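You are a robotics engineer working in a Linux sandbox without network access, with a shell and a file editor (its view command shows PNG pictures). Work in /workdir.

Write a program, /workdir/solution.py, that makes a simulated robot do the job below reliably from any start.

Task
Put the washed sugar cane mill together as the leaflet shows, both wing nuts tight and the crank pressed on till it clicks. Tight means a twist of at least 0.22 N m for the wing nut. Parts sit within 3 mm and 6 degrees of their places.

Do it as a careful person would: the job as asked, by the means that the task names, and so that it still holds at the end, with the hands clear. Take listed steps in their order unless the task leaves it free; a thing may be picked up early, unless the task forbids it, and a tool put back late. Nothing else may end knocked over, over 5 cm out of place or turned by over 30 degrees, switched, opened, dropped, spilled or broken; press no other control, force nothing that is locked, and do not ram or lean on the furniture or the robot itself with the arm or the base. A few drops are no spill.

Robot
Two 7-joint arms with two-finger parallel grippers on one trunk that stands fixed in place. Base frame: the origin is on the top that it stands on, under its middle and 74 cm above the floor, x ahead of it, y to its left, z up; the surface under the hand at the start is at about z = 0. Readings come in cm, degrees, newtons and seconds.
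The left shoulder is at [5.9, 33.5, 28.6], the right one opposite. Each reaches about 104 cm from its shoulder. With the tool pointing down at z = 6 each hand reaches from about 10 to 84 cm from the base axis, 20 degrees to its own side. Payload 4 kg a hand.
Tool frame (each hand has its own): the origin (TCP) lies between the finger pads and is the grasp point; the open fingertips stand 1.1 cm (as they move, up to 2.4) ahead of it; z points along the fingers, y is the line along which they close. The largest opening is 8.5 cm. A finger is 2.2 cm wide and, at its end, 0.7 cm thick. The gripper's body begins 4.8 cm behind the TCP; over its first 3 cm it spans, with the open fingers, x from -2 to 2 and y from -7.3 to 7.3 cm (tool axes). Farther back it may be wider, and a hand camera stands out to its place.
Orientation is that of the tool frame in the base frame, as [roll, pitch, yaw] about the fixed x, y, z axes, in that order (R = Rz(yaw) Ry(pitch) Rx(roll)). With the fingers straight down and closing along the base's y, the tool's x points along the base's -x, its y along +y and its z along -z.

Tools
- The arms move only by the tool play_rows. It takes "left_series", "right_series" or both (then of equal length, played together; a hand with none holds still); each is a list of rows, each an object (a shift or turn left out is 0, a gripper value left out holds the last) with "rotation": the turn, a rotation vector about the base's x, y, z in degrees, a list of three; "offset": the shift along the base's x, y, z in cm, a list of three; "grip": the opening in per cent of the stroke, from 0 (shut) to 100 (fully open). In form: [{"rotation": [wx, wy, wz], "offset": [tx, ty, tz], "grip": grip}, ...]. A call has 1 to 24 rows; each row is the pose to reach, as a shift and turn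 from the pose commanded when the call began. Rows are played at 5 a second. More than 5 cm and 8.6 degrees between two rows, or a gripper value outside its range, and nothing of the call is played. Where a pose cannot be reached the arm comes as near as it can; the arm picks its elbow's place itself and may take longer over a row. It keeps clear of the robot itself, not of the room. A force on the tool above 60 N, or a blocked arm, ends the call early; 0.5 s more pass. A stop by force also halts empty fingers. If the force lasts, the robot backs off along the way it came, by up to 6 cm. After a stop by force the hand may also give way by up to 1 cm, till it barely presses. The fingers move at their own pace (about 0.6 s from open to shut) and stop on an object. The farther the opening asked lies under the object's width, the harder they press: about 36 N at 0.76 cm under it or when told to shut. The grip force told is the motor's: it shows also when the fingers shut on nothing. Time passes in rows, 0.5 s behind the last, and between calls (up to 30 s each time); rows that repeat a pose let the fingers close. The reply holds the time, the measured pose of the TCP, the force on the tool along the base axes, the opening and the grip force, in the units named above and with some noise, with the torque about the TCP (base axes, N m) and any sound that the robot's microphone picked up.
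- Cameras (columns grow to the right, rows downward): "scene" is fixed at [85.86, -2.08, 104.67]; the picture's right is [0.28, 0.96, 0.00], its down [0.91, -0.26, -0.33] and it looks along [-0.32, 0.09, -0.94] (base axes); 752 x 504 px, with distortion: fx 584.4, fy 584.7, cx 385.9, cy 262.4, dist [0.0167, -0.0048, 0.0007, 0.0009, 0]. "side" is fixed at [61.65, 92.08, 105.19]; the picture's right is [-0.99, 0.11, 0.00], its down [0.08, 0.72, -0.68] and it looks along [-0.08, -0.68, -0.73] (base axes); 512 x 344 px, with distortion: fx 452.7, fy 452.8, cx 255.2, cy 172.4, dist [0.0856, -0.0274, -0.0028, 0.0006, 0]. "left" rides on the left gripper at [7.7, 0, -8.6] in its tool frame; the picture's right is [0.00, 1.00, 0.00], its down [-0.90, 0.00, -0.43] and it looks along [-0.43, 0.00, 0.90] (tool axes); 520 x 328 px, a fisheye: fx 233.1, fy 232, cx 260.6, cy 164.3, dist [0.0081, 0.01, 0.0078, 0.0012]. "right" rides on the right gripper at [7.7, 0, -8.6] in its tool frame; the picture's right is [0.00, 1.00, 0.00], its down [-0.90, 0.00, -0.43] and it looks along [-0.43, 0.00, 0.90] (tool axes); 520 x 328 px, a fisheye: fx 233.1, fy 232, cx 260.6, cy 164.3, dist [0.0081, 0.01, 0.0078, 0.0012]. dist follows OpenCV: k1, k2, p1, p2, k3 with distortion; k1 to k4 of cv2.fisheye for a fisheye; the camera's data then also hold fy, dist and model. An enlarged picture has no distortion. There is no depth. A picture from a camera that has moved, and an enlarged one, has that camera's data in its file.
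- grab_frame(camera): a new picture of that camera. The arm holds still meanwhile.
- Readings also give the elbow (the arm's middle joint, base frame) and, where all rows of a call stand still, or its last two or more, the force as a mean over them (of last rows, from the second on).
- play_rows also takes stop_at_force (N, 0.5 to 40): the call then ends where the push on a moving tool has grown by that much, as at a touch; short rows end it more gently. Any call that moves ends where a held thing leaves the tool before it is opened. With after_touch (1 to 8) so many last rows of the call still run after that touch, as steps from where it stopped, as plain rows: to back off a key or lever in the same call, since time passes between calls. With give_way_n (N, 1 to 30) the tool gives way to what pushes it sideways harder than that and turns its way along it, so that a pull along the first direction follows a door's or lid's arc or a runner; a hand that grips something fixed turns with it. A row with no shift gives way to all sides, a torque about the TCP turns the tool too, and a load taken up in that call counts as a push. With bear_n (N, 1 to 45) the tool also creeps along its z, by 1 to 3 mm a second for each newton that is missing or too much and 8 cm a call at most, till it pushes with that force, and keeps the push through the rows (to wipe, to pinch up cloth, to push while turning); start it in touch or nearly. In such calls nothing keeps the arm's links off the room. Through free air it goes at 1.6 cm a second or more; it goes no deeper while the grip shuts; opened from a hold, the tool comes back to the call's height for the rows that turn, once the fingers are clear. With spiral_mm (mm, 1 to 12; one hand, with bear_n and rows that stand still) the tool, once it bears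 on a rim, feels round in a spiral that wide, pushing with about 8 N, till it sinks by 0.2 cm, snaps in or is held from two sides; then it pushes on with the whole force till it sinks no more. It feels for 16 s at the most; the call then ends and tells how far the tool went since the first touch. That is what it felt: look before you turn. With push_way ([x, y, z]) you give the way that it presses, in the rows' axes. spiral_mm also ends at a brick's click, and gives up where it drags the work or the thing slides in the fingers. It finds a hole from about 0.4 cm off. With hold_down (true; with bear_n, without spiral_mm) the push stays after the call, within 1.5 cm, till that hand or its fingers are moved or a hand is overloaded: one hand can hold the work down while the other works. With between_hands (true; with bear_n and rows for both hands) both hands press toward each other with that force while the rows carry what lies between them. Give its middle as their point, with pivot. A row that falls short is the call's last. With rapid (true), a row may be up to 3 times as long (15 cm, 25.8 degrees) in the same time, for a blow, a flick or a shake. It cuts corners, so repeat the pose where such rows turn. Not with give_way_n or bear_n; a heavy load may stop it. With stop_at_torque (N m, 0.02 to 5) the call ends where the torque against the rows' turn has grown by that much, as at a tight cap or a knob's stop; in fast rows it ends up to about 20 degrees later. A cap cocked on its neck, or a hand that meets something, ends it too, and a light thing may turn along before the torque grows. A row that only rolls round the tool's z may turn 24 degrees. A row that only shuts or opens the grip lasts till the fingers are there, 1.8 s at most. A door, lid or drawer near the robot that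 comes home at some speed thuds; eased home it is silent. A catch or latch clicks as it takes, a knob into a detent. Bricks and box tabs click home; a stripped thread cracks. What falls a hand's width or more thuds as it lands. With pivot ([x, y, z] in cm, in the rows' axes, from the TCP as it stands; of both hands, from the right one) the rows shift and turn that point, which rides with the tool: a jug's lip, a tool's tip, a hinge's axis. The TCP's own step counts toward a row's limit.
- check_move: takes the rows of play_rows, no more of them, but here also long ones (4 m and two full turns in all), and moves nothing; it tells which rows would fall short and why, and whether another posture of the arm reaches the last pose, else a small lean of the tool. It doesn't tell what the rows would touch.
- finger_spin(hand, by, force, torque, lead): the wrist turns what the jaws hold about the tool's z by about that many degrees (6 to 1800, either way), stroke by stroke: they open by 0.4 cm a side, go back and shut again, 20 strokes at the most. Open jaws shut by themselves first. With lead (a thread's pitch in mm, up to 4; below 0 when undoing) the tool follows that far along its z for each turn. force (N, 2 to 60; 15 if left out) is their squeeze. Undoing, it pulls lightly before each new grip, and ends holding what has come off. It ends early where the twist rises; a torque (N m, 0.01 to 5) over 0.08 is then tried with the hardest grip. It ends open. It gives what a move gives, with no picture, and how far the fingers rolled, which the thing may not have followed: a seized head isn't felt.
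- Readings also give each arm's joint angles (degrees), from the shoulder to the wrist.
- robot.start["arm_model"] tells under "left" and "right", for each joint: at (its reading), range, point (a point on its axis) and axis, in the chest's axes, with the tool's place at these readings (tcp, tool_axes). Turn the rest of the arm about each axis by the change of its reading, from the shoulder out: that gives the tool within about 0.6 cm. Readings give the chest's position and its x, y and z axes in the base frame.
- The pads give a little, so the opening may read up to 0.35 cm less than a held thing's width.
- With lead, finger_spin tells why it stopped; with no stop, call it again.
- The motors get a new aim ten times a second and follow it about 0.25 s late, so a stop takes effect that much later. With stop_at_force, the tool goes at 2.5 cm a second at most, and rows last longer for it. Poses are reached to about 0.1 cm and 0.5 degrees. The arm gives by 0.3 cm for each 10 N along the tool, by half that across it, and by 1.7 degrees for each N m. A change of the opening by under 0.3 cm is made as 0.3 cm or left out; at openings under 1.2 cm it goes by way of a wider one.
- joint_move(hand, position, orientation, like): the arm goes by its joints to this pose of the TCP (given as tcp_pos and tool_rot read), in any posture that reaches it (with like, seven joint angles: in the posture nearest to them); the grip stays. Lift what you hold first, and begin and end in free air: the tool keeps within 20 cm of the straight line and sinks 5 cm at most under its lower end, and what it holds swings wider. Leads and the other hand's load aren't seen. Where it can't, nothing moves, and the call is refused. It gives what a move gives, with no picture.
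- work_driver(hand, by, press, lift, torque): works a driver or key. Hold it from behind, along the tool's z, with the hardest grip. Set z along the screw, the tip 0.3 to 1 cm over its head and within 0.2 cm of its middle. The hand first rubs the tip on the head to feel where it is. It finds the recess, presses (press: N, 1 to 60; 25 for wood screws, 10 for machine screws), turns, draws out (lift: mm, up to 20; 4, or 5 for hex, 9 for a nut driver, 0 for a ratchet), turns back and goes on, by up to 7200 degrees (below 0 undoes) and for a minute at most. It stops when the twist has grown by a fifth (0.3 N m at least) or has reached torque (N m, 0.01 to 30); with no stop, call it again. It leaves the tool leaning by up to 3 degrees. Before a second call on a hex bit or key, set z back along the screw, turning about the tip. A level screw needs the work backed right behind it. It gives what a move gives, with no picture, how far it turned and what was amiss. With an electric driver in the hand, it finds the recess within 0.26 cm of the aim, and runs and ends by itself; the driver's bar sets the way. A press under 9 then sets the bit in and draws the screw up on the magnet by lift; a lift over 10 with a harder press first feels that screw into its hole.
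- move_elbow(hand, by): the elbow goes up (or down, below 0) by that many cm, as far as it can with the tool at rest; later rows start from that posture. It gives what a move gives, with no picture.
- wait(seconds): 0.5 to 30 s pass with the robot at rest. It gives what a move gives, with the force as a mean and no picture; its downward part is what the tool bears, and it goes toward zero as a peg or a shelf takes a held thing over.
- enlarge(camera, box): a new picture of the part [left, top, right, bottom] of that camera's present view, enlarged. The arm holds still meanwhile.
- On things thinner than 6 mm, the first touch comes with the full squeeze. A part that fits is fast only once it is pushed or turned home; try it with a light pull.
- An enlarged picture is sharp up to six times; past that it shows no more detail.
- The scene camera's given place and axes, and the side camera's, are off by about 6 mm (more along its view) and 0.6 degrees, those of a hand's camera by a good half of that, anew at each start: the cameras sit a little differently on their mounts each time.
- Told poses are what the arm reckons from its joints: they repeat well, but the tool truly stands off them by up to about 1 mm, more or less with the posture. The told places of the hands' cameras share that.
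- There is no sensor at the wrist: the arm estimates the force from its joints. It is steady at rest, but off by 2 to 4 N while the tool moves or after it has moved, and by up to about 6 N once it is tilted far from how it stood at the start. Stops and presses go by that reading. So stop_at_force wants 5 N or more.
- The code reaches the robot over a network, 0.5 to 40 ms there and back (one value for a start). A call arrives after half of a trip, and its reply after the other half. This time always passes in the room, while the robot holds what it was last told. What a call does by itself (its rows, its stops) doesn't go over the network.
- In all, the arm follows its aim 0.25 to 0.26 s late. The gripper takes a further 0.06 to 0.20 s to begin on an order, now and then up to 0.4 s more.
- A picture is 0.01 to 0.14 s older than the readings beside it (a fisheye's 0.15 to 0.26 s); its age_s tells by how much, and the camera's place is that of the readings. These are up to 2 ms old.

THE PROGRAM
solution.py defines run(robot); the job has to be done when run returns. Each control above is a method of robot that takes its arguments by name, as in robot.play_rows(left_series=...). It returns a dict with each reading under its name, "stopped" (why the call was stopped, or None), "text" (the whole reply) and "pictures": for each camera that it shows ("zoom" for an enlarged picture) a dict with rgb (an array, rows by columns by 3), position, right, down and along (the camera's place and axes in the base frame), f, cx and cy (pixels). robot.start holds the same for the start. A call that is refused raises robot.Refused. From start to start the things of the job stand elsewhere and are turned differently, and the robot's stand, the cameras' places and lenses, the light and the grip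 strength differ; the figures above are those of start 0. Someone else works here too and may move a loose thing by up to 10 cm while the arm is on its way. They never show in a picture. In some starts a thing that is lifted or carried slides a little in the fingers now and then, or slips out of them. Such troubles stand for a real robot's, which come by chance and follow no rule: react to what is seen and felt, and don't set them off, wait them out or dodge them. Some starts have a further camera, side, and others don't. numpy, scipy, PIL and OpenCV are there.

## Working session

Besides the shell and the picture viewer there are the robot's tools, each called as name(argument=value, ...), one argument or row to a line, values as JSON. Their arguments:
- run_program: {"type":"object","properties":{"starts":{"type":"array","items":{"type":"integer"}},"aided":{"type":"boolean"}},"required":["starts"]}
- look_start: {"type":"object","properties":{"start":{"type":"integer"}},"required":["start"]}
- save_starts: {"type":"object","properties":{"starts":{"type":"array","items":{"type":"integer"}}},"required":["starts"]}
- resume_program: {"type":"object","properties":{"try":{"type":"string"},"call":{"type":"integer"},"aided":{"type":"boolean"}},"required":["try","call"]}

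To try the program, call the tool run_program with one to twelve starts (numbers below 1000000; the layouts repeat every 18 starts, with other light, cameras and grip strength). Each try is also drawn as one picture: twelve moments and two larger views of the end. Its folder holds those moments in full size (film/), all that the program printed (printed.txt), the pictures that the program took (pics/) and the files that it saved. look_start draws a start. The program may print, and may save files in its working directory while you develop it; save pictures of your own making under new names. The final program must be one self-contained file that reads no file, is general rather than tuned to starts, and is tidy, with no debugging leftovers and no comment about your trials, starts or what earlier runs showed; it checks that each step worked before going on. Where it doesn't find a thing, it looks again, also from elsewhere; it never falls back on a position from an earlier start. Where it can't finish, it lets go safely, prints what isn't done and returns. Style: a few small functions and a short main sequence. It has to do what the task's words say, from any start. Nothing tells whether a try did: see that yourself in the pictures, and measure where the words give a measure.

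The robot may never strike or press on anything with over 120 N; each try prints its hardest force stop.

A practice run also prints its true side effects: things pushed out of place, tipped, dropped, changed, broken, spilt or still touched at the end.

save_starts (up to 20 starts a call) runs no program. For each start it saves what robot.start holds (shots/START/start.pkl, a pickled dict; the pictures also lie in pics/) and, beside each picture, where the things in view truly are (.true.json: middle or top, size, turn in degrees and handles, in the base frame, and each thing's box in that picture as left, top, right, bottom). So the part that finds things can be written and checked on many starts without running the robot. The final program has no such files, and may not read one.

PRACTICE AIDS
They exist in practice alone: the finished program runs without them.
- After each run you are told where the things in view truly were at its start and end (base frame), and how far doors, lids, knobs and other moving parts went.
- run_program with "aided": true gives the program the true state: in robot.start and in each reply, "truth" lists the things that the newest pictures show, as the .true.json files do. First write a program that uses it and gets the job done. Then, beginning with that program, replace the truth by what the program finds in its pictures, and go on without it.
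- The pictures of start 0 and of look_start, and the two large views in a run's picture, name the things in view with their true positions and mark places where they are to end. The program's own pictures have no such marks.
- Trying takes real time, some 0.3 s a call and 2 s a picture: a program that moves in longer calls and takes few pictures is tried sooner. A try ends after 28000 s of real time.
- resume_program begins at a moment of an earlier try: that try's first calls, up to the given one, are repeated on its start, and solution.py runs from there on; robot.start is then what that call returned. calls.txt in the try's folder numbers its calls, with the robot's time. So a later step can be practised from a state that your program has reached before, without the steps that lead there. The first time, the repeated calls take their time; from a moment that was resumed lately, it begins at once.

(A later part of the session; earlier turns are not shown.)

```bash
cd /workdir; cat src/a_geometry.py src/b_shapes.py src/c_vision.py
```

```text
import collections
import contextlib
import functools
import itertools

import cv2
import numpy as np
from scipy.sparse.csgraph import dijkstra
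from scipy.spatial import ConvexHull
from scipy.spatial.transform import Rotation

# ---------------------------------------------------------------- poses (4 x 4, cm, degrees)

X, Y, Z = np.eye(3)


def unit(v):
    v = np.asarray(v, float)
    return v / np.linalg.norm(v, axis=-1, keepdims=True)


def shift(x=0.0, y=0.0, z=0.0):
    pose = np.eye(4)
    pose[:3, 3] = x, y, z
    return pose


def turn(rotvec):
    pose = np.eye(4)
    pose[:3, :3] = Rotation.from_rotvec(np.asarray(rotvec, float), degrees=True).as_matrix()
    return pose


def nudge(six):
    """The pose of a shift and a rotation vector."""
    return shift(*six[:3]) @ turn(six[3:])


def axes(origin, y, z):
    """The pose at origin with the given z axis and with its y axis nearest to y."""
    z = unit(z)
    x = unit(np.cross(y, z))
    pose = shift(*origin)
    pose[:3, :3] = np.c_[x, np.cross(z, x), z]
    return pose


def flat(pose):
    """The nearest upright pose at height 0."""
    return axes(pose[:3, 3] * [1, 1, 0], pose[:3, 1], Z)


def inv(pose):
    return np.linalg.inv(pose)


def apply(pose, points):
    return np.asarray(points, float) @ pose[:3, :3].T + pose[:3, 3]


def rotvec_of(pose):
    return Rotation.from_matrix(pose[:3, :3]).as_rotvec(degrees=True)


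def gap(a, b):
    """Distance and angle between two poses."""
    step = inv(a) @ b
    return np.linalg.norm(step[:3, 3]), np.linalg.norm(rotvec_of(step))


def between(a, b, step, angle):
    """Poses on the straight way from a to b, at most step and angle apart; b is the last."""
    length, rotation = gap(a, b)[0], rotvec_of(b @ inv(a))
    count = int(max(length / step, np.linalg.norm(rotation) / angle)) + 1
    poses = np.array([turn(rotation * k / count) @ a for k in range(1, count + 1)])
    poses[:, :3, 3] = np.linspace(a[:3, 3], b[:3, 3], count + 1)[1:]
    return list(poses)


def tilt_of(a, b):
    """The angle between two directions."""
    return np.degrees(np.arccos(np.clip(unit(a) @ unit(b), -1, 1)))


# ---------------------------------------------------------------- shapes made of convex solids

def box(xs, ys, zs, bevel=0.0):
    corners = np.array(list(itertools.product(sorted(xs), sorted(ys), sorted(zs))), float)
    if not bevel:
        return corners
    outward = np.sign(corners - corners.mean(0))
    arcs = unit([v for v in itertools.product((0, 1), repeat=3) if 0 < sum(v) < 3])
    return ((corners - outward * bevel)[:, None] + bevel * outward[:, None] * arcs).reshape(-1, 3)


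def prism(outline, axis, span):
    """The outline, given in the two other axes, drawn out along one axis."""
    return np.vstack([np.insert(np.array(outline, float), axis, end, axis=1) for end in span])


def lathe(profile, axis=2, centre=(0.0, 0.0), sides=24):
    """A round body from (place along the axis, radius) pairs."""
    angle = np.arange(sides) * 2 * np.pi / sides
    ring = np.c_[np.cos(angle), np.sin(angle)] * 2 / (1 + np.cos(np.pi / sides))
    return np.vstack([np.insert(ring * radius + centre, axis, at, axis=1) for at, radius in profile])


def rounded(half_x, half_y, radius):
    """The outline of a rectangle with round corners."""
    return np.array([(np.sign(np.cos(middle)) * (half_x - radius) + radius * np.cos(middle + more),
                      np.sign(np.sin(middle)) * (half_y - radius) + radius * np.sin(middle + more))
                     for middle in np.radians([45, 135, 225, 315]) for more in np.radians([-45, -15, 15, 45])])


def circle(centre, radius, axis):
    ring = lathe([(centre[axis], radius)], axis, np.delete(centre, axis), 12)
    return np.vstack([ring, ring[:1]])


class Shape:
    """A union of convex solids, with points strewn along its edges.

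    Of a smooth solid only the outline counts as an edge. Marks are lines drawn on the
    surface, as (points, normal).
    """

    def __init__(self, sharp=(), smooth=(), marks=(), spacing=0.2):
        self.solids = [np.asarray(s, float) for s in (*sharp, *smooth)]
        self.planes, rows = [], []
        for index, corners in enumerate(self.solids):
            hull = ConvexHull(corners)
            self.planes.append(np.unique(hull.equations.round(6), axis=0))
            for face, side in np.argwhere(hull.neighbors > np.arange(len(hull.neighbors))[:, None]):
                n1, n2 = hull.equations[[face, hull.neighbors[face, side]], :3]
                if n1 @ n2 < 0.9999:
                    a, b = corners[np.delete(hull.simplices[face], side)]
                    rows += self._strew(a, b, n1, n2, index < len(sharp) and n1 @ n2 < 0.6, spacing)
        rows = np.array(rows)
        self.all_planes = np.vstack(self.planes)
        self.first_plane = np.cumsum([0] + [len(p) for p in self.planes[:-1]])
        point, n1, n2 = rows[:, :3], rows[:, 6:9], rows[:, 9:12]
        rows = rows[(self.distance(point + 0.02 * n1 - 0.004 * n2) > 0)
                    & (self.distance(point + 0.02 * n2 - 0.004 * n1) > 0)]
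        drawn = [row for line, normal in marks for a, b in zip(line, line[1:])
                 for row in self._strew(np.array(a, float), np.array(b, float), normal, normal, True, spacing)]
        self.edges = np.vstack([rows, *drawn])
        self.corners = np.vstack(self.solids)
        self.corners = self.corners[ConvexHull(self.corners).vertices]
        self.skin = np.vstack([self.edges[:, :3], self.corners])
        self.skin = self.skin[np.unique((self.skin / min(spacing, 0.3)).round(), axis=0, return_index=True)[1]]
        self.skin = np.vstack([self.skin, self.corners])
        self.low, self.high = self.corners.min(0), self.corners.max(0)
        self.centre = (self.low + self.high) / 2
        self.radius = np.linalg.norm(self.corners - self.centre, axis=1).max()

    @staticmethod
    def _strew(a, b, n1, n2, crease, spacing):
        length = np.linalg.norm(b - a)
        count = max(1, round(length / spacing))
        return [np.r_[a + (b - a) * (k + 0.5) / count, (b - a) / length, n1, n2, crease, length / count / spacing]
                for k in range(count)]

    def distance(self, points):
        """A lower bound of each point's distance from the shape; below 0 inside."""
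        heights = points @ self.all_planes[:, :3].T + self.all_planes[:, 3]
        return np.maximum.reduceat(heights, self.first_plane, axis=1).min(1)

    def entry(self, eye, points, margin=0.0):
        """At what share of the way from eye to each point the shape, grown by margin, begins; inf if not."""
        height = self.all_planes[:, :3] @ eye + self.all_planes[:, 3] - margin
        slope = (points - eye) @ self.all_planes[:, :3].T
        crossing = -height / np.where(np.abs(slope) < 1e-9, 1e-9, slope)
        enter = np.maximum.reduceat(np.where(slope <= -1e-9, crossing, 0), self.first_plane, axis=1)
        leave = np.minimum.reduceat(np.where(slope > -1e-9, crossing, np.inf), self.first_plane, axis=1)
        return np.where(enter < leave, enter, np.inf).min(1)

    def top(self, pose):
        """Some points on the faces that look up when the shape has this pose."""
        corners, back = apply(pose, self.corners), inv(pose)
        below = np.random.default_rng(0).uniform(corners.min(0), corners.max(0), (400, 3))
        eye = apply(back, 500 * Z)
        rays = apply(back, below) - eye
        share = self.entry(eye, eye + rays)
        points = eye + rays[share < 2] * share[share < 2, None]
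        return points[self.distance(points + 0.05 * back[:3, 2]) > 0.04][:50]

    def seen_edges(self, eye, most=None):
        """The edge points in view from eye, their directions and their shares of the length."""
        sight = eye - self.edges[:, :3]
        front1 = np.einsum('ij,ij->i', sight, self.edges[:, 6:9]) > 0
        front2 = np.einsum('ij,ij->i', sight, self.edges[:, 9:12]) > 0
        rows = self.edges[(front1 != front2) | (front1 & (self.edges[:, 12] > 0))]
        if most and len(rows) > most:
            rows = rows[np.linspace(0, len(rows) - 1, most).astype(int)]
        rows = rows[self.entry(eye, rows[:, :3], -0.01) > 1]
        return rows[:, :3], rows[:, 3:6], rows[:, 13]


def clearance(these, those, enough=3.0):
    """The least distance between two lists of (shape, pose), but no more than enough."""
    least = enough
    for (a, pose_a), (b, pose_b) in itertools.product(these, those):
        if np.linalg.norm(apply(pose_a, a.centre) - apply(pose_b, b.centre)) < a.radius + b.radius + least:
            step = inv(pose_b) @ pose_a
            for one, other, place in ((a, b, step), (b, a, inv(step))):
                points = apply(place, one.skin)
                points = points[((points > other.low - least) & (points < other.high + least)).all(1)]
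                least = min(least, other.distance(points).min()) if len(points) else least
    return least


def lowest(shape, pose):
    return apply(pose, shape.corners)[:, 2].min()
# ---------------------------------------------------------------- the shapes of the things

SIDES = (-1, 1)
AXIS_Y = 3.77
PAN_Y = -0.25
POST_X = 5.21
STUDS = [(side * POST_X, AXIS_Y - side * 1.91) for side in SIDES]
BOARD_TOP = 0.8
CARD = shift(y=-9.5, z=0.3) @ turn(X * 60)


def frame_shape():
    """The origin is under the middle of the base; x runs along the rollers and y to the back."""
    sharp, smooth = [], [box((-7.5, 7.5), (-9.25, 9.25), (0.3, 1.3), 0.22)]
    for side, stud in zip(SIDES, STUDS):
        post = (side * 4.32, side * 6.1)
        for half in SIDES:
            def y(*offsets):
                return [AXIS_Y + half * offset for offset in offsets]
            smooth.append(box(post, y(1.22, 2.8), (1.3, 13.0), 0.13))
            sharp += [box(side * POST_X + face * np.array([0.33, 0.89]), y(0.84, 1.36), (1.3, 13.0)) for face in SIDES]
            smooth.append(prism(list(zip(y(0.84, 0.73, 0.73, 0.84), (6.37, 5.95, 1.3, 1.3))), 0, post))
            smooth.append(prism(list(zip(y(0.73, 0.42, 0.42, 0.73), (5.95, 5.64, 1.3, 1.3))), 0, post))
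            smooth.append(prism(list(zip(y(0.42, 0.0, 0.0, 0.42), (5.64, 5.53, 1.3, 1.3))), 0, post))
        smooth.append(prism([(AXIS_Y + half * reach, z) for half in SIDES for reach, z in ((4.6, 1.25), (2.8, 5.3))],
                            0, post))
        smooth.append(lathe([(12.9, 0.3), (15.1, 0.3), (15.2, 0.2)], 2, stud, 16))
        smooth.append(box((-2.92, 2.92), (PAN_Y + side * 7.7, PAN_Y + side * 8.3), (1.2, 2.08), 0.08))
        smooth.append(box((side * 4.3, side * 4.9), (-7.2, -4.8), (1.2, 2.08), 0.08))
    return Shape(sharp, smooth, spacing=0.25)


def pan_shape():
    outer, inner = rounded(4.1, 7.5, 0.83), rounded(4.0, 7.4, 0.73)
    walls = [prism([outer[k - 1], outer[k], inner[k], inner[k - 1]], 2, (0.4, 2.2)) for k in range(len(outer))]
    ribs = [box((side * 3.35, side * 4.05), (-3.5 + half * 0.21, -3.5 + half * 0.49), (0.3, 2.2))
            for side in SIDES for half in SIDES]
    floor = np.vstack([prism(outer, 2, (0.41,)), prism(rounded(3.75, 7.15, 0.5), 2, (0.0,))])
    return Shape(walls + ribs, [floor], spacing=0.2)


def sieve_shape():
    return Shape([box((-3.7, 3.7), (-0.15, 0.15), (0.0, 4.2))], spacing=0.1)


def roller_shape(radius, *shaft):
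    return Shape([], [lathe([(-4.08, radius), (4.08, radius)], 0), *(lathe(piece, 0) for piece in shaft)], spacing=0.2)


def block_shape():
    across = np.linspace(-1, 1, 7)
    hollow = list(zip(across * 0.61, 1.6 - 0.27 * (1 - across ** 2)))
    slices = [prism([(y, end * z) for y, z in pair for end in SIDES], 0, (-0.9, 0.9)) for pair in zip(hollow, hollow[1:])]
    cheeks = [box((-0.9, 0.9), (side * 0.58, side * 0.8), (-1.6, 1.6), 0.07) for side in SIDES]
    ribs = [box((-0.29, 0.29), (side * 0.65, side * 1.19), (-1.6, 1.6), 0.07) for side in SIDES]
    return Shape([], slices + cheeks + ribs, spacing=0.08)


def plate_shape():
    lugs = [box((side * 4.4, side * 6.0), (-0.75, 0.75), (-1.5, 0.1)) for side in SIDES]
    holes = [(circle((x, y - AXIS_Y, 0.8), 0.4, 2), Z) for x, y in STUDS]
    return Shape([box((-6.6, 6.6), (-2.8, 2.8), (0.0, 0.8)), *lugs], marks=holes, spacing=0.2)


def nut_shape():
    wing = [(0.55, 0.23), (1.11, 0.42), (1.79, 1.41), (1.8, 1.62), (1.74, 2.02), (1.61, 2.18), (1.43, 2.23),
            (0.94, 2.13), (0.5, 1.2)]
    wings = [prism([(side * x, z) for x, z in wing], 1, (-0.175, 0.175)) for side in SIDES]
    return Shape([lathe([(0.0, 0.76), (1.23, 0.76)]), *wings], spacing=0.06)


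def crank_shape():
    """The origin is the mouth of the bore, x is its axis and the arm hangs along -z."""
    hub = lathe([(0.0, 1.2), (0.1, 1.3), (2.13, 1.3), (2.23, 1.2)], 0)
    handle = lathe([(2.13, 0.75), (2.33, 1.05), (2.68, 1.3), (8.1, 1.3), (8.45, 1.1), (8.65, 0.75)], 0, (0.0, -7.5))
    return Shape([], [hub, box((1.2, 2.02), (-0.88, 0.88), (-8.33, 0.0), 0.25), handle], spacing=0.15)


def board_shape(half_x, half_y, top, chocks, pegs=()):
    """A board with small chocks and pegs on it that reach up to top."""
    chocks = [box((x - 0.6, x + 0.6), (y - 0.38, y + 0.38), (0.7, top)) for x, y in chocks]
    pegs = [lathe([(0.7, 0.3), (top, 0.3)], 2, peg, 6) for peg in pegs]
    return Shape([box((-half_x, half_x), (-half_y, half_y), (0.0, BOARD_TOP))], chocks + pegs, spacing=0.5)


def leaflet_shape():
    return Shape([apply(CARD, box((-21, 21), (0, 30), (-0.3, 0))), box((-20, 20), (-9.2, 9.65), (0.0, 0.2))], spacing=0.7)


# ---------------------------------------------------------------- the shapes of the robot

WRIST = Shape([lathe([(-9.8, 3.75), (-12.0, 3.8), (-14.0, 4.6), (-36.0, 4.8)], sides=12),
               box((-5.5, -2.0), (-2, 2), (-11.7, -7.7)),
               prism([(6.3, -9.4), (9.0, -8.2), (10.1, -10.5), (7.3, -11.9), (3.5, -13.0), (3.5, -11.5)], 1, (-1.4, 1.4)),
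               box((3.5, 8.3), (-4.6, 4.6), (-16.2, -13.9))], spacing=0.6)
LIMB = Shape([lathe([(14.0, 5.5), (42.0, 5.5)], sides=8)], spacing=1.5)
COLUMN = Shape([lathe([(0.0, 5.0), (16.0, 5.0), (28.0, 6.5), (33.0, 5.0)], sides=10)], spacing=1.5)
MAST = Shape([box((-12, 5), (-4.5, 4.5), (0, 12)), lathe([(0.0, 3.5), (90.0, 3.5)], sides=8)], spacing=1.5)


def fingertip(width):
    """How far the fingertips stand ahead of the TCP at this opening."""
    return np.sqrt(5.75 ** 2 - (width / 2 - 0.57) ** 2) - 3.3


@functools.lru_cache(None)
def fingers_shape(width):
    half, tip = width / 2, fingertip(width)
    knuckle = np.array([5.5 + 0.7 * width / 8.5, -6.4 - 2.4 * width / 8.5])

    def link(a, b, half_x):
        return prism([end + (y, z) for end in map(np.array, (a, b)) for y, z in rounded(0.6, 0.6, 0.55)[::2]], 0,
                     (-half_x, half_x))

    finger = [box((-1.1, 1.1), (half, half + 0.7), (tip - 3.75, tip)),
              prism([(half + 0.6, tip - 0.4), (half + 1.3, tip - 1.5), (half + 1.3, tip - 4.2), (half + 0.6, tip - 4.2)],
                    0, (-0.75, 0.75)),
              link((half + 0.65, tip - 4.3), (1.32, -7.75), 1.95),
< truncated lines 332-388 >
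...obble=2)
SIEVE = Kind('sieve', sieve_shape(), 'light', [(0, 0, 0), X * 90], [Z * 180])
LOWER = Kind('lower roller', roller_shape(1.95, [(-6.3, 0.75), (6.3, 0.75)]), 'light', same=[Z * 180, *ROLLS], rolls=X)
DRIVE = Kind('drive roller', roller_shape(1.98, [(-6.3, 0.75), (7.38, 0.75)], [(7.3, 0.58), (8.9, 0.58), (9.08, 0.45)]),
             'light', same=ROLLS, rolls=X)
BLOCK = Kind('bearing block', block_shape(), 'warm', [(0, 0, 0), Y * 90, X * 90], np.eye(3) * 180, 0.3)
PLATE = Kind('top plate', plate_shape(), 'blue', same=[Z * 180], wobble=2)
NUT = Kind('wing nut', nut_shape(), 'light', [(0, 0, 0), X * 90, X * 121], [Z * 180], 1, Z)
CRANK = Kind('crank', crank_shape(), 'blue warm', [X * 90, X * -90, Y * -80.3], wobble=1)
BOARDS = (LONG_BOARD, WIDE_BOARD)
PARTS = (PLATE, CRANK, BLOCK, BLOCK, PAN, DRIVE, LOWER, NUT, NUT, SIEVE)
# ---------------------------------------------------------------- fitting shapes to pictures


class Picture:
    """An undistorted picture. Its pose is the told one with the camera's true mount."""

    def __init__(self, data, mount, screens=()):
        self.data, self.mount, self.screens = data, mount, list(screens)
        self.told = axes(data['position'], data['down'], data['along'])
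        self.f, self.middle = data['f'], np.array([data['cx'], data['cy']])
        self.size = np.array(data['rgb'].shape[1::-1])
        self.rgb = cv2.GaussianBlur(data['rgb'].astype(np.float32), (0, 0), 0.8)
        total = self.rgb.sum(2)
        red, green, blue = cv2.split(self.rgb / (total[..., None] + 40))
        self.layers = cv2.merge([np.sqrt(total / 3 + 4) * 0.1, (blue - green) * 1.5, (red - green) * 1.5])

    @property
    def pose(self):
        return self.told @ self.mount

    def colours(self):
        """A mask for each class of colour."""
        red, green, blue = cv2.split(self.rgb + 12)
        masks = {'blue': (blue > 1.2 * green) & (blue > 1.55 * red), 'warm': (red > 1.4 * blue) & (red > green),
                 'green': (green > 1.03 * np.maximum(red, blue)) & (green ** 2 > 1.3 * red * blue)}
        grey = ~(masks['blue'] | masks['warm'] | masks['green'])
        table = np.median(green[masks['green']]) if masks['green'].mean() > 0.02 else 130
        light = np.clip((green / table - 0.65) / 0.25, 0, 1)
        return {**masks, 'light': grey * light, 'dark': grey * (1 - light)}

    def grain(self, point):
        """How many cm a pixel spans at this point."""
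        return np.linalg.norm(self.pose[:3, 3] - point) / self.f

    def shrunk(self, scale):
        if scale >= 1:
            return self
        rgb = cv2.resize(self.data['rgb'], None, fx=scale, fy=scale, interpolation=cv2.INTER_AREA)
        cx, cy = (self.middle + 0.5) * scale - 0.5
        return Picture({**self.data, 'rgb': rgb, 'f': self.f * scale, 'cx': cx, 'cy': cy}, self.mount, self.screens)

    def project(self, points, pose=None):
        local = apply(inv(self.pose if pose is None else pose), points)
        return local[..., :2] / np.maximum(local[..., 2:], 0.1) * self.f + self.middle

    def on_level(self, pixels, height):
        """Where the rays of these pixels meet the level plane at that height."""
        rays = np.insert((np.asarray(pixels, float) - self.middle) / self.f, 2, 1.0, axis=-1) @ self.pose[:3, :3].T
        return self.pose[:3, 3] + rays * (height - self.pose[2, 3]) / np.minimum(rays[..., 2:], -1e-3)

    def holds(self, pixels, border=3):
        return ((pixels >= border) & (pixels < self.size - 1 - border)).all(-1)

    def covered(self, placed):
        """A mask of the pixels that these (shape, pose) cover."""
        mask = np.zeros(self.size[::-1], np.uint8)
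        for shape, pose in placed:
            for solid in shape.solids:
                ahead = apply(inv(self.pose) @ pose, solid)[:, 2] > 0.5
                if ahead.sum() > 2:
                    outline = self.project(apply(pose, solid[ahead])).clip(-1e4, 1e4).round().astype(np.int32)
                    cv2.fillConvexPoly(mask, cv2.convexHull(outline), 1)
        return mask

    def outline(self, shape, pose, most):
        """The edge points of a placed shape that face the camera: points, pixels, normals, weights."""
        eye = self.pose[:3, 3]
        points, directions, weights = shape.seen_edges(apply(inv(pose), eye), most)
        world = apply(pose, points)
        pixels = self.project(world)
        along = self.project(apply(pose, points + 0.01 * directions)) - pixels
        length = np.linalg.norm(along, axis=1) + 1e-9
        weights = weights * np.minimum(1, length * np.linalg.norm(world - eye, axis=1) / (0.01 * self.f))
        return points, pixels, along[:, ::-1] * [1, -1] / length[:, None], weights

    def edges(self, shape, pose, screens=()):
        """The part of the outline that lies in the picture and behind no screen."""
        outline = self.outline(shape, pose, 1500)
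        keep = self.holds(outline[1])
        for other, place in (*self.screens, *screens):
            back = inv(place)
            keep[keep] = other.entry(apply(back, self.pose[:3, 3]), apply(back @ pose, outline[0][keep]), 0.06) > 1
        return [column[keep] for column in outline]

    def match(self, pixels, normals, reach):
        """How far along its normal each edge point finds an edge, and how clear that edge is."""
        line = pixels[:, None] + np.arange(-reach - 2, reach + 3)[:, None] * normals[:, None]
        aside = normals[:, None, ::-1] * [1, -1]
        profile = sum(cv2.remap(self.layers, (line + k * aside).astype(np.float32), None, cv2.INTER_LINEAR,
                                borderMode=cv2.BORDER_REPLICATE) for k in (-1.5, 0, 1.5)) / 3
        slope = np.linalg.norm(profile[:, 2:] - profile[:, :-2], axis=2)
        before, here, after = slope[:, :-2], slope[:, 1:-1], slope[:, 2:]
        steps = np.arange(-reach, reach + 1)
        merit = np.where((here >= before) & (here > after), here, 0) * np.exp(-0.7 * (steps / reach) ** 2)
        row, best = np.arange(len(pixels)), merit.argmax(1)
        a, b, c = before[row, best], here[row, best], after[row, best]
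        offset = steps[best] + np.clip(0.5 * (a - c) / np.minimum(a - 2 * b + c, -1e-9), -0.5, 0.5)
        return offset, np.clip((b - 0.02) / 0.06, 0, 1) * (merit[row, best] > 0)


def fit(scene, spread, reaches, start=0.0):
    """Finds the numbers that lay shapes on the edges in pictures.

    scene(numbers) lists (picture, camera pose, shape, shape pose, screens); spread holds the expected
    size of each number. Returns the numbers and, for each entry, the share of edges that it confirms.
    """
    spread = np.asarray(spread, float)
    scaled = start / spread
    for reach in reaches:
        found = []
        for picture, camera, shape, pose, screens in scene(scaled * spread):
            back = picture.pose @ inv(camera)
            points, pixels, normals, weights = picture.edges(shape, back @ pose, screens)
            offset, clear = picture.match(pixels, normals, reach) if len(points) else (weights, weights)
            found.append((points, normals, (pixels * normals).sum(1) + offset, weights, clear))
        weights, clear = (np.concatenate([entry[k] for entry in found]) for k in (3, 4))

        def misses(trial):
            return np.concatenate([(picture.project(apply(pose, points), camera) * normals).sum(1) - goal
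                                   for (picture, camera, _, pose, _), (points, normals, goal, _, _)
                                   in zip(scene(trial * spread), found)])

        left = misses(scaled)
        slopes = np.array([misses(scaled + step) - left for step in np.eye(len(spread)) * 0.01]).T * 100
        for width in np.maximum(0.7, reach * np.array([1.0, 0.6, 0.4, 0.3, 0.3])):
            trust = weights * clear / (1 + (left / width) ** 2) ** 2 / (width + 1) ** 2
            step = -np.linalg.solve(slopes.T @ (slopes * trust[:, None]) + np.eye(len(spread)),
                                    slopes.T @ (trust * left) + scaled)
            scaled, left = scaled + step, left + slopes @ step
    ends = np.cumsum([len(entry[0]) for entry in found])[:-1]
    confirmed = np.split(weights * clear / (1 + (left / 1.5) ** 4), ends)
    return scaled * spread, [part.sum() / (whole.sum() + 8) for part, whole in zip(confirmed, np.split(weights, ends))]


def moved(shape, pose, six, pivot=None):
    """The pose shifted along the axes of the pivot and turned about them; by default it is the shape's middle."""
    pivot = shift(*apply(pose, shape.centre)) if pivot is None else pivot
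    return pivot @ nudge(six) @ inv(pivot) @ pose


def refine(pictures, shape, pose, spread, screens, doubt, pivot=None):
    """The pose, within about doubt cm of the given one, at which the shape best fits the pictures.

    Also returns the share of its edges that the worst of the pictures confirms.
    """
    middle, results = apply(pose, shape.centre), []
    finest = min(picture.grain(middle) for picture in pictures)
    levels = [[picture.shrunk(picture.grain(middle) / grain) for picture in pictures]
              for grain in (*[doubt / k for k in (4, 10, 25) if doubt / k > 1.4 * finest], finest)]
    for first in range(min(2, len(levels))):
        six = np.zeros(6)
        for level in levels[first:]:
            six, shares = fit(lambda n: [(p, p.pose, shape, moved(shape, pose, n, pivot), screens) for p in level],
                              spread, (5, 4, 3, 2), six)
        results.append((moved(shape, pose, six, pivot), min(shares)))
    return max(results, key=lambda result: result[1])


def at_rest(pictures, kind, pose, screens, doubt):
    """Like refine, for a thing that rests on the table or on a board."""
    roll, way = kind.wobble, X
    if kind.rolls is not None and abs(pose[2, :3] @ kind.rolls) < 0.7:
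        roll, way = 12, pose[:3, :3] @ kind.rolls
    spread = [doubt, doubt, 0.02 + 0.05 * kind.wobble, roll, kind.wobble, 5]
    return refine(pictures, kind.shape, pose, spread, screens, doubt, axes(kind.middle(pose), np.cross(Z, way), Z))


# ---------------------------------------------------------------- searching pictures for shapes

class Clues:
    """Small maps of where a picture shows the colours of a kind, and edges in eight directions."""

    def __init__(self, picture, kind, area, cell, hidden):
        scale = min(1.0, picture.grain(area) * 20 / kind.shape.radius)
        self.picture, self.kind = picture.shrunk(scale), kind
        self.half = int(cell / self.picture.grain(area)) + 1
        free, colour = (cv2.resize(mask.astype(np.float32), None, fx=scale, fy=scale, interpolation=cv2.INTER_AREA)
                        for mask in (~hidden, sum(picture.colours[name] for name in kind.colours) * ~hidden))
        dx, dy = (cv2.Sobel(self.picture.layers, cv2.CV_32F, *order) / 4 for order in ((1, 0), (0, 1)))
        across = [np.linalg.norm(dx * np.cos(a) + dy * np.sin(a), axis=2) for a in np.arange(8) * np.pi / 8]
        edges = [cv2.GaussianBlur(np.clip((across[k] - 1.2 * across[k - 4] - 0.015) / 0.06, 0, 1) * free, (0, 0), 0.8)
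                 for k in range(8)]
        side = 2 * self.half + 1
        maps = np.pad(np.array([*edges, colour, 1 - free], np.float32), ((0, 0), (side, side), (side, side)))
        maps[9] = np.pad(1 - free, side, constant_values=1)
        self.windows = np.lib.stride_tricks.sliding_window_view(maps, (side, side), (1, 2))

    def mean(self, layer, pixels):
        """The mean of a map over the pixels, for every shift of them within the cell."""
        column, row = np.clip(pixels.round().astype(int) + self.half + 1, 0, np.array(self.windows.shape[2:0:-1]) - 1).T
        return self.windows[layer, row, column].sum(0) / max(len(row), 1)

    def likeness(self, pose, top):
        """How like the thing the picture is, for every shift from this pose within the cell."""
        picture, shape = self.picture, self.kind.shape
        pixels, normals = picture.outline(shape, pose, 70)[1:3]
        direction = np.round(np.arctan2(normals[:, 1], normals[:, 0]) * 8 / np.pi).astype(int) % 8
        around = np.vstack([pixels + 2.5 * normals, pixels - 2.5 * normals])
        eye, far = (apply(inv(pose), p) for p in (picture.pose[:3, 3], picture.on_level(around, -20.0)))
        around = around[shape.entry(eye, far, picture.grain(pose[:3, 3])) > 1]
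        inside = picture.project(apply(pose, top))
        seen = 1 - 0.6 * self.mean(9, inside)
        filled = self.mean(8, inside) - 1.3 * self.mean(8, around)
        return filled * (0.5 * seen + self.mean(direction, pixels)) / seen ** 2

    def best_shift(self, pose, top):
        likeness, middle = self.likeness(pose, top), self.kind.middle(pose)
        peak = np.unravel_index(likeness.argmax(), likeness.shape)
        there = self.picture.on_level(self.picture.project(middle) + peak[::-1] - self.half, middle[2])
        return likeness[peak], shift(*(there - middle)) @ pose, top

    def search(self, spots):
        """The likeliest rough poses of the thing at rest near the spots, each with points on its top."""
        kind, best = self.kind, []
        spots = [spot for spot in spots if self.mean(8, self.picture.project([spot])).sum() > 0.1 * min(self.half, 15) ** 2]
        hits = [self.best_shift(shift(*spot) @ turn(Z * yaw) @ rest, top)
                for spot in spots for rest, top in zip(kind.rests, kind.tops) for yaw in range(0, 360, 8)]
        for likeness, pose, top in sorted(hits, key=lambda hit: -hit[0])[:200]:
            new = all(np.any(np.array(kind.gap(pose, other)) > (0.2 * kind.shape.radius, 15)) for other, _ in best)
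            if new and likeness > 0.15 and len(best) < 6:
                best.append((pose, top))
        return best


def mosaic(tiles):
    """One picture's data from enlarged parts of the same view."""
    f = tiles[0]['f']
    corners = np.array([(np.array(corner) - (tile['cx'], tile['cy'])) * f / tile['f']
                        for tile in tiles for corner in ((0, 0), tile['rgb'].shape[1::-1])])
    low = corners.min(0)
    width, height = (corners.max(0) - low).astype(int)
    rgb = np.zeros((height, width, 3), np.uint8)
    for tile in tiles:
        k = f / tile['f']
        cv2.warpAffine(tile['rgb'], np.c_[k * np.eye(2), -k * np.array([tile['cx'], tile['cy']]) - low], (width, height),
                       rgb, cv2.INTER_LINEAR, cv2.BORDER_TRANSPARENT)
    return {**tiles[0], 'rgb': rgb, 'cx': -low[0], 'cy': -low[1]}


def table_outline(picture):
    """The outline of the green table top, as far as the picture shows it."""
    green = cv2.morphologyEx(picture.colours['green'].astype(np.uint8), cv2.MORPH_OPEN, np.ones((7, 7)))
    patches = cv2.findContours(green, cv2.RETR_EXTERNAL, cv2.CHAIN_APPROX_SIMPLE)[0]
    large = [patch for patch in patches if cv2.contourArea(patch) > 0.15 * max(map(cv2.contourArea, patches))]
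    return picture.on_level(cv2.convexHull(np.vstack(large))[:, 0], 0.0)[:, :2].astype(np.float32)
```

```bash
cd /workdir; sed -n 112,186p src/b_shapes.py; cat src/d_arm.py
```

```text
        return prism([end + (y, z) for end in map(np.array, (a, b)) for y, z in rounded(0.6, 0.6, 0.55)[::2]], 0,
                     (-half_x, half_x))

    finger = [box((-1.1, 1.1), (half, half + 0.7), (tip - 3.75, tip)),
              prism([(half + 0.6, tip - 0.4), (half + 1.3, tip - 1.5), (half + 1.3, tip - 4.2), (half + 0.6, tip - 4.2)],
                    0, (-0.75, 0.75)),
              link((half + 0.65, tip - 4.3), (1.32, -7.75), 1.95),
              link((half + 0.65, tip - 4.3), (half + 2.45, tip - 4.9), 1.35),
              link((half + 2.45, tip - 4.9), knuckle, 1.35),
              link(knuckle, (3.0, -8.6), 1.35)]
    palm = prism([(-2.2, -5.0), (2.2, -5.0), (4.2, -8.3), (3.75, -10), (-3.75, -10), (-4.2, -8.3)], 0, (-2, 2))
    return Shape([*(solid * [1, side, 1] for solid in finger for side in SIDES), palm], spacing=0.4)


def gripper(pose, width):
    """The fingers and the wrist at this pose and opening, as a list of (shape, pose)."""
    return [(fingers_shape(round(float(np.clip(width, 0, 8.5)), 1)), pose), (WRIST, pose)]


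# ---------------------------------------------------------------- the kinds of things

class Kind:
    """A kind of thing: its shape, its colours, the ways it rests and the turns that leave it the same.

    wobble is by how many degrees it may be off a rest; rolls is the axis that it rolls about when it lies.
    """

    def __init__(self, name, shape, colours, rests=((0, 0, 0),), same=(), wobble=0.01, rolls=None):
        self.name, self.shape, self.colours, self.wobble, self.rolls = name, shape, colours.split(), wobble, rolls
        turned = [turn(rest) @ shift(*-shape.centre) for rest in rests]
        self.rests = [shift(z=-lowest(shape, pose)) @ pose for pose in turned]
        self.tops = [shape.top(rest) for rest in self.rests]
        self.same = [np.eye(4)] + [turn(rotvec) for rotvec in same]

    def middle(self, pose):
        return apply(pose, self.shape.centre)

    def level(self, pose):
        """The pose of a lying round thing without its roll."""
        up = pose[2, :3]
        if self.rolls is None or abs(up @ self.rolls) > 0.7:
            return pose
        return pose @ turn(self.rolls * -np.degrees(np.arctan(up @ np.roll(self.rolls, 1) / (up @ np.roll(self.rolls, 2)))))

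    def variants(self, pose):
        """The poses in which the thing is as good as at this one."""
        return [self.level(pose) @ same for same in self.same]

    def nearest(self, pose, like):
        """The variant of a pose that is turned most like another pose."""
        return min(self.variants(pose), key=lambda variant: gap(variant, like)[1])

    def gap(self, a, b):
        """Distance and angle between two poses of this kind."""
        return gap(self.nearest(a, self.level(b)), self.level(b))


ROLLS = [X * 12, X * -12, X * 25, X * -25]
FRAME = Kind('frame', frame_shape(), 'blue')
LEAFLET = Kind('leaflet', leaflet_shape(), 'light')
WIDE_BOARD = Kind('wide board', board_shape(13, 12, 1.8, itertools.product((2.9, 8.1), (-8.1, -6.9))), 'dark', same=[Z * 180])
LONG_BOARD = Kind('long board', board_shape(11.5, 15, 1.6, itertools.product((-3.9, 2.1), (2.0, 5.4, 9.4, 12.9)),
                                            [(7.6, -3.8), (7.6, -10.8)]), 'dark', same=[Z * 180])
PAN = Kind('juice pan', pan_shape(), 'light', wobble=2)
SIEVE = Kind('sieve', sieve_shape(), 'light', [(0, 0, 0), X * 90], [Z * 180])
LOWER = Kind('lower roller', roller_shape(1.95, [(-6.3, 0.75), (6.3, 0.75)]), 'light', same=[Z * 180, *ROLLS], rolls=X)
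DRIVE = Kind('drive roller', roller_shape(1.98, [(-6.3, 0.75), (7.38, 0.75)], [(7.3, 0.58), (8.9, 0.58), (9.08, 0.45)]),
             'light', same=ROLLS, rolls=X)
BLOCK = Kind('bearing block', block_shape(), 'warm', [(0, 0, 0), Y * 90, X * 90], np.eye(3) * 180, 0.3)
PLATE = Kind('top plate', plate_shape(), 'blue', same=[Z * 180], wobble=2)
NUT = Kind('wing nut', nut_shape(), 'light', [(0, 0, 0), X * 90, X * 121], [Z * 180], 1, Z)
CRANK = Kind('crank', crank_shape(), 'blue warm', [X * 90, X * -90, Y * -80.3], wobble=1)
BOARDS = (LONG_BOARD, WIDE_BOARD)
PARTS = (PLATE, CRANK, BLOCK, BLOCK, PAN, DRIVE, LOWER, NUT, NUT, SIEVE)
# ---------------------------------------------------------------- one arm and its camera

LOWEST = np.array([-150, -35, 22, -150, 14, -163])
HIGHEST = np.array([150, 100, 140, 150, 112, 163])
EMPTY = 0.12


class Trouble(Exception):
    """Something didn't go as it should."""


class Arm:
    """An arm with its elbow up. A posture is its six angles other than the upper arm's twist."""

    def __init__(self, robot, side, readings):
        self.robot, self.side, self.readings = robot, side, readings
        self.outward = 1 if side == 'left' else -1
        model = robot.start['arm_model'][side]
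        joints = np.array([*model['point'], model['tcp']]) + robot.start['chest position']
        links = np.diff(joints[1::2], axis=0)
        self.shoulder = np.r_[joints[0, :2], joints[1, 2]]
        self.lengths = np.linalg.norm(links, axis=1)
        twists = np.sign((np.array(model['axis'])[::2] * [Z, *links]).sum(1))
        self.signs = np.array([twists[0], 1, 1, twists[2], 1, twists[3]])
        self.lens = {**robot.start['pictures'][side]}
        self.camera = inv(self.pose) @ axes(self.lens['position'], self.lens['down'], self.lens['along'])
        self.mount = np.eye(4)
        self.held = self.grip = self.in_hand = self.bias = self.taken_from = None
        self.heard = ''

    def reading(self, name):
        return np.array(self.readings[f'{self.side}_{name}'], float)

    @property
    def pose(self):
        pose = shift(*self.reading('tcp_pos'))
        pose[:3, :3] = Rotation.from_euler('xyz', self.reading('tool_rot'), degrees=True).as_matrix()
        return pose

    @property
    def width(self):
        return float(self.reading('gripper_width'))

    def posture(self, pose):
        """The posture that puts the tool at this pose."""
        upper, fore, hand = self.lengths
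        reach = pose[:3, 3] - hand * pose[:3, 2] - self.shoulder
        bend = np.arccos(np.clip((reach @ reach - upper ** 2 - fore ** 2) / (2 * upper * fore), -1, 1))
        lift = np.arctan2(np.hypot(*reach[:2]), reach[2]) - np.arctan2(fore * np.sin(bend), upper + fore * np.cos(bend))
        swing = np.arctan2(reach[1], reach[0])
        wrist = Rotation.from_euler('ZY', [swing, lift + bend]).as_matrix().T @ pose[:3, :3]
        return np.degrees([swing, lift, bend, np.arctan2(wrist[1, 2], wrist[0, 2]),
                           np.arccos(np.clip(wrist[2, 2], -1, 1)), np.arctan2(-wrist[2, 1], wrist[2, 0])])

    def links(self, posture):
        """The poses of the upper arm, the forearm and the tool."""
        swing, lift, bend, twist, tilt, roll = posture
        upper = shift(*self.shoulder) @ turn(Z * swing) @ turn(Y * lift)
        fore = upper @ shift(z=self.lengths[0]) @ turn(Y * bend)
        wrist = fore @ shift(z=self.lengths[1]) @ turn(Z * twist) @ turn(Y * tilt) @ turn(Z * (roll + 180))
        return upper, fore, wrist @ shift(z=self.lengths[2])

    def body(self, pose, width):
        """The two limbs, the hand and what it holds, as a list of (shape, pose)."""
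        upper, fore, _ = self.links(self.posture(pose))
        held = [(self.held.shape, pose @ self.in_hand)] if self.held else []
        return [(LIMB, upper), (LIMB, fore @ shift(z=-8)), *gripper(pose, width), *held]

    def sweep(self, start, goal, step, angle):
        """The tool's poses, at most step and angle apart, while the joints go evenly from start to goal."""
        first, last, count = self.posture(start), self.posture(goal), 1
        while True:
            poses = [self.links(posture)[2] for posture in np.linspace(first, last, count + 1)]
            excess = (np.array([gap(a, b) for a, b in zip(poses, poses[1:])]) / (step, angle)).max()
            if excess <= 1:
                return poses[1:]
            count = int(count * excess) + 1

    def slack(self, pose):
        """By how many degrees the joints stay inside their ranges at this pose."""
        posture = self.posture(pose)
        return min((posture - LOWEST).min(), (HIGHEST - posture).min())

    def call(self, control, **arguments):
        """Uses a control of the robot, and notices if the held thing is gone."""
        reply = getattr(self.robot, control)(**arguments)
        self.readings.update(reply)
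        self.heard += str(reply.get('heard') or '')
        if self.held and self.width < EMPTY:
            lost, self.held = self.held, None
            if lost.seat is None:
                lost.pose = shift(z=-lowest(lost.shape, self.pose @ self.in_hand)) @ self.pose @ self.in_hand
            raise Trouble(f'the {lost.kind.name} has left the fingers')
        return reply

    def play(self, poses, width=None, **options):
        """Takes the tool through the poses, one a row. Returns why it was stopped, or None."""
        grip = {} if width is None else {'grip': float(np.clip(width / 0.085, 0, 100))}
        while len(poses):
            start, rows = self.pose, []
            for pose in poses[:24]:
                rotation = rotvec_of(pose @ inv(start))
                if rows and np.linalg.norm(rotation) > 165:
                    break
                rows.append({'offset': (pose - start)[:3, 3].tolist(), 'rotation': rotation.tolist(), **grip})
            stopped = self.call('play_rows', **{f'{self.side}_series': rows}, **options)['stopped']
            if stopped:
                return stopped
            poses = poses[len(rows):]
        return None

    def slide(self, goal, step=3.0, **options):
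        """Takes the tool straight to the goal."""
        return self.play(between(self.pose, goal, step, 6.0), **options)

    def set_width(self, width):
        self.play([self.pose], width)

    def raise_elbow(self):
        """Puts the elbow back up if it has wandered aside."""
        if np.linalg.norm(self.reading('elbow') - self.links(self.posture(self.pose))[1][:3, 3]) > 7:
            self.call('move_elbow', hand=self.side, by=40)

    def look(self, points=None):
        """An enlarged picture, from the hand's camera, of the place that the points span, or of all it sees."""
        self.call('wait', seconds=0.5)
        lens, size = self.lens, np.array(self.lens['rgb'].shape[1::-1])
        matrix = np.array([[lens['f'], 0, lens['cx']], [0, lens['fy'], lens['cy']], [0, 0, 1]])
        local = CUBE * 9 if points is None else apply(inv(self.pose @ self.camera), points)
        slopes = np.clip(local[:, :2] / np.maximum(local[:, 2:], 0.5), (-1.2, -0.8), (1.2, 0.8))
        pixels = cv2.fisheye.distortPoints(slopes[None], matrix, np.array(lens['dist']))[0].clip(0, size)
        half = np.clip(np.ptp(pixels, axis=0).max() / 2 + 5, size[0] / 12, size[1] / 2 - 2)
        middle = np.clip((pixels.min(0) + pixels.max(0)) / 2, half, size - half)
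        zoom = self.robot.enlarge(camera=self.side, box=[*map(float, middle - half), *map(float, middle + half)])
        told = dict(zip(('right', 'down', 'along', 'position'), (self.pose @ self.camera)[:3].T))
        return Picture({**zoom['pictures']['zoom'], **told}, self.mount, gripper(self.pose, self.width)[:1])

    def swing_to(self, goal):
        """Goes to the goal by the joints, with the elbow straight up."""
        like = np.insert(self.posture(goal) * self.signs, 2, 0.0)
        angles = Rotation.from_matrix(goal[:3, :3]).as_euler('xyz', degrees=True)
        self.call('joint_move', hand=self.side, position=goal[:3, 3].tolist(), orientation=angles.tolist(),
                  like=like.tolist())
```

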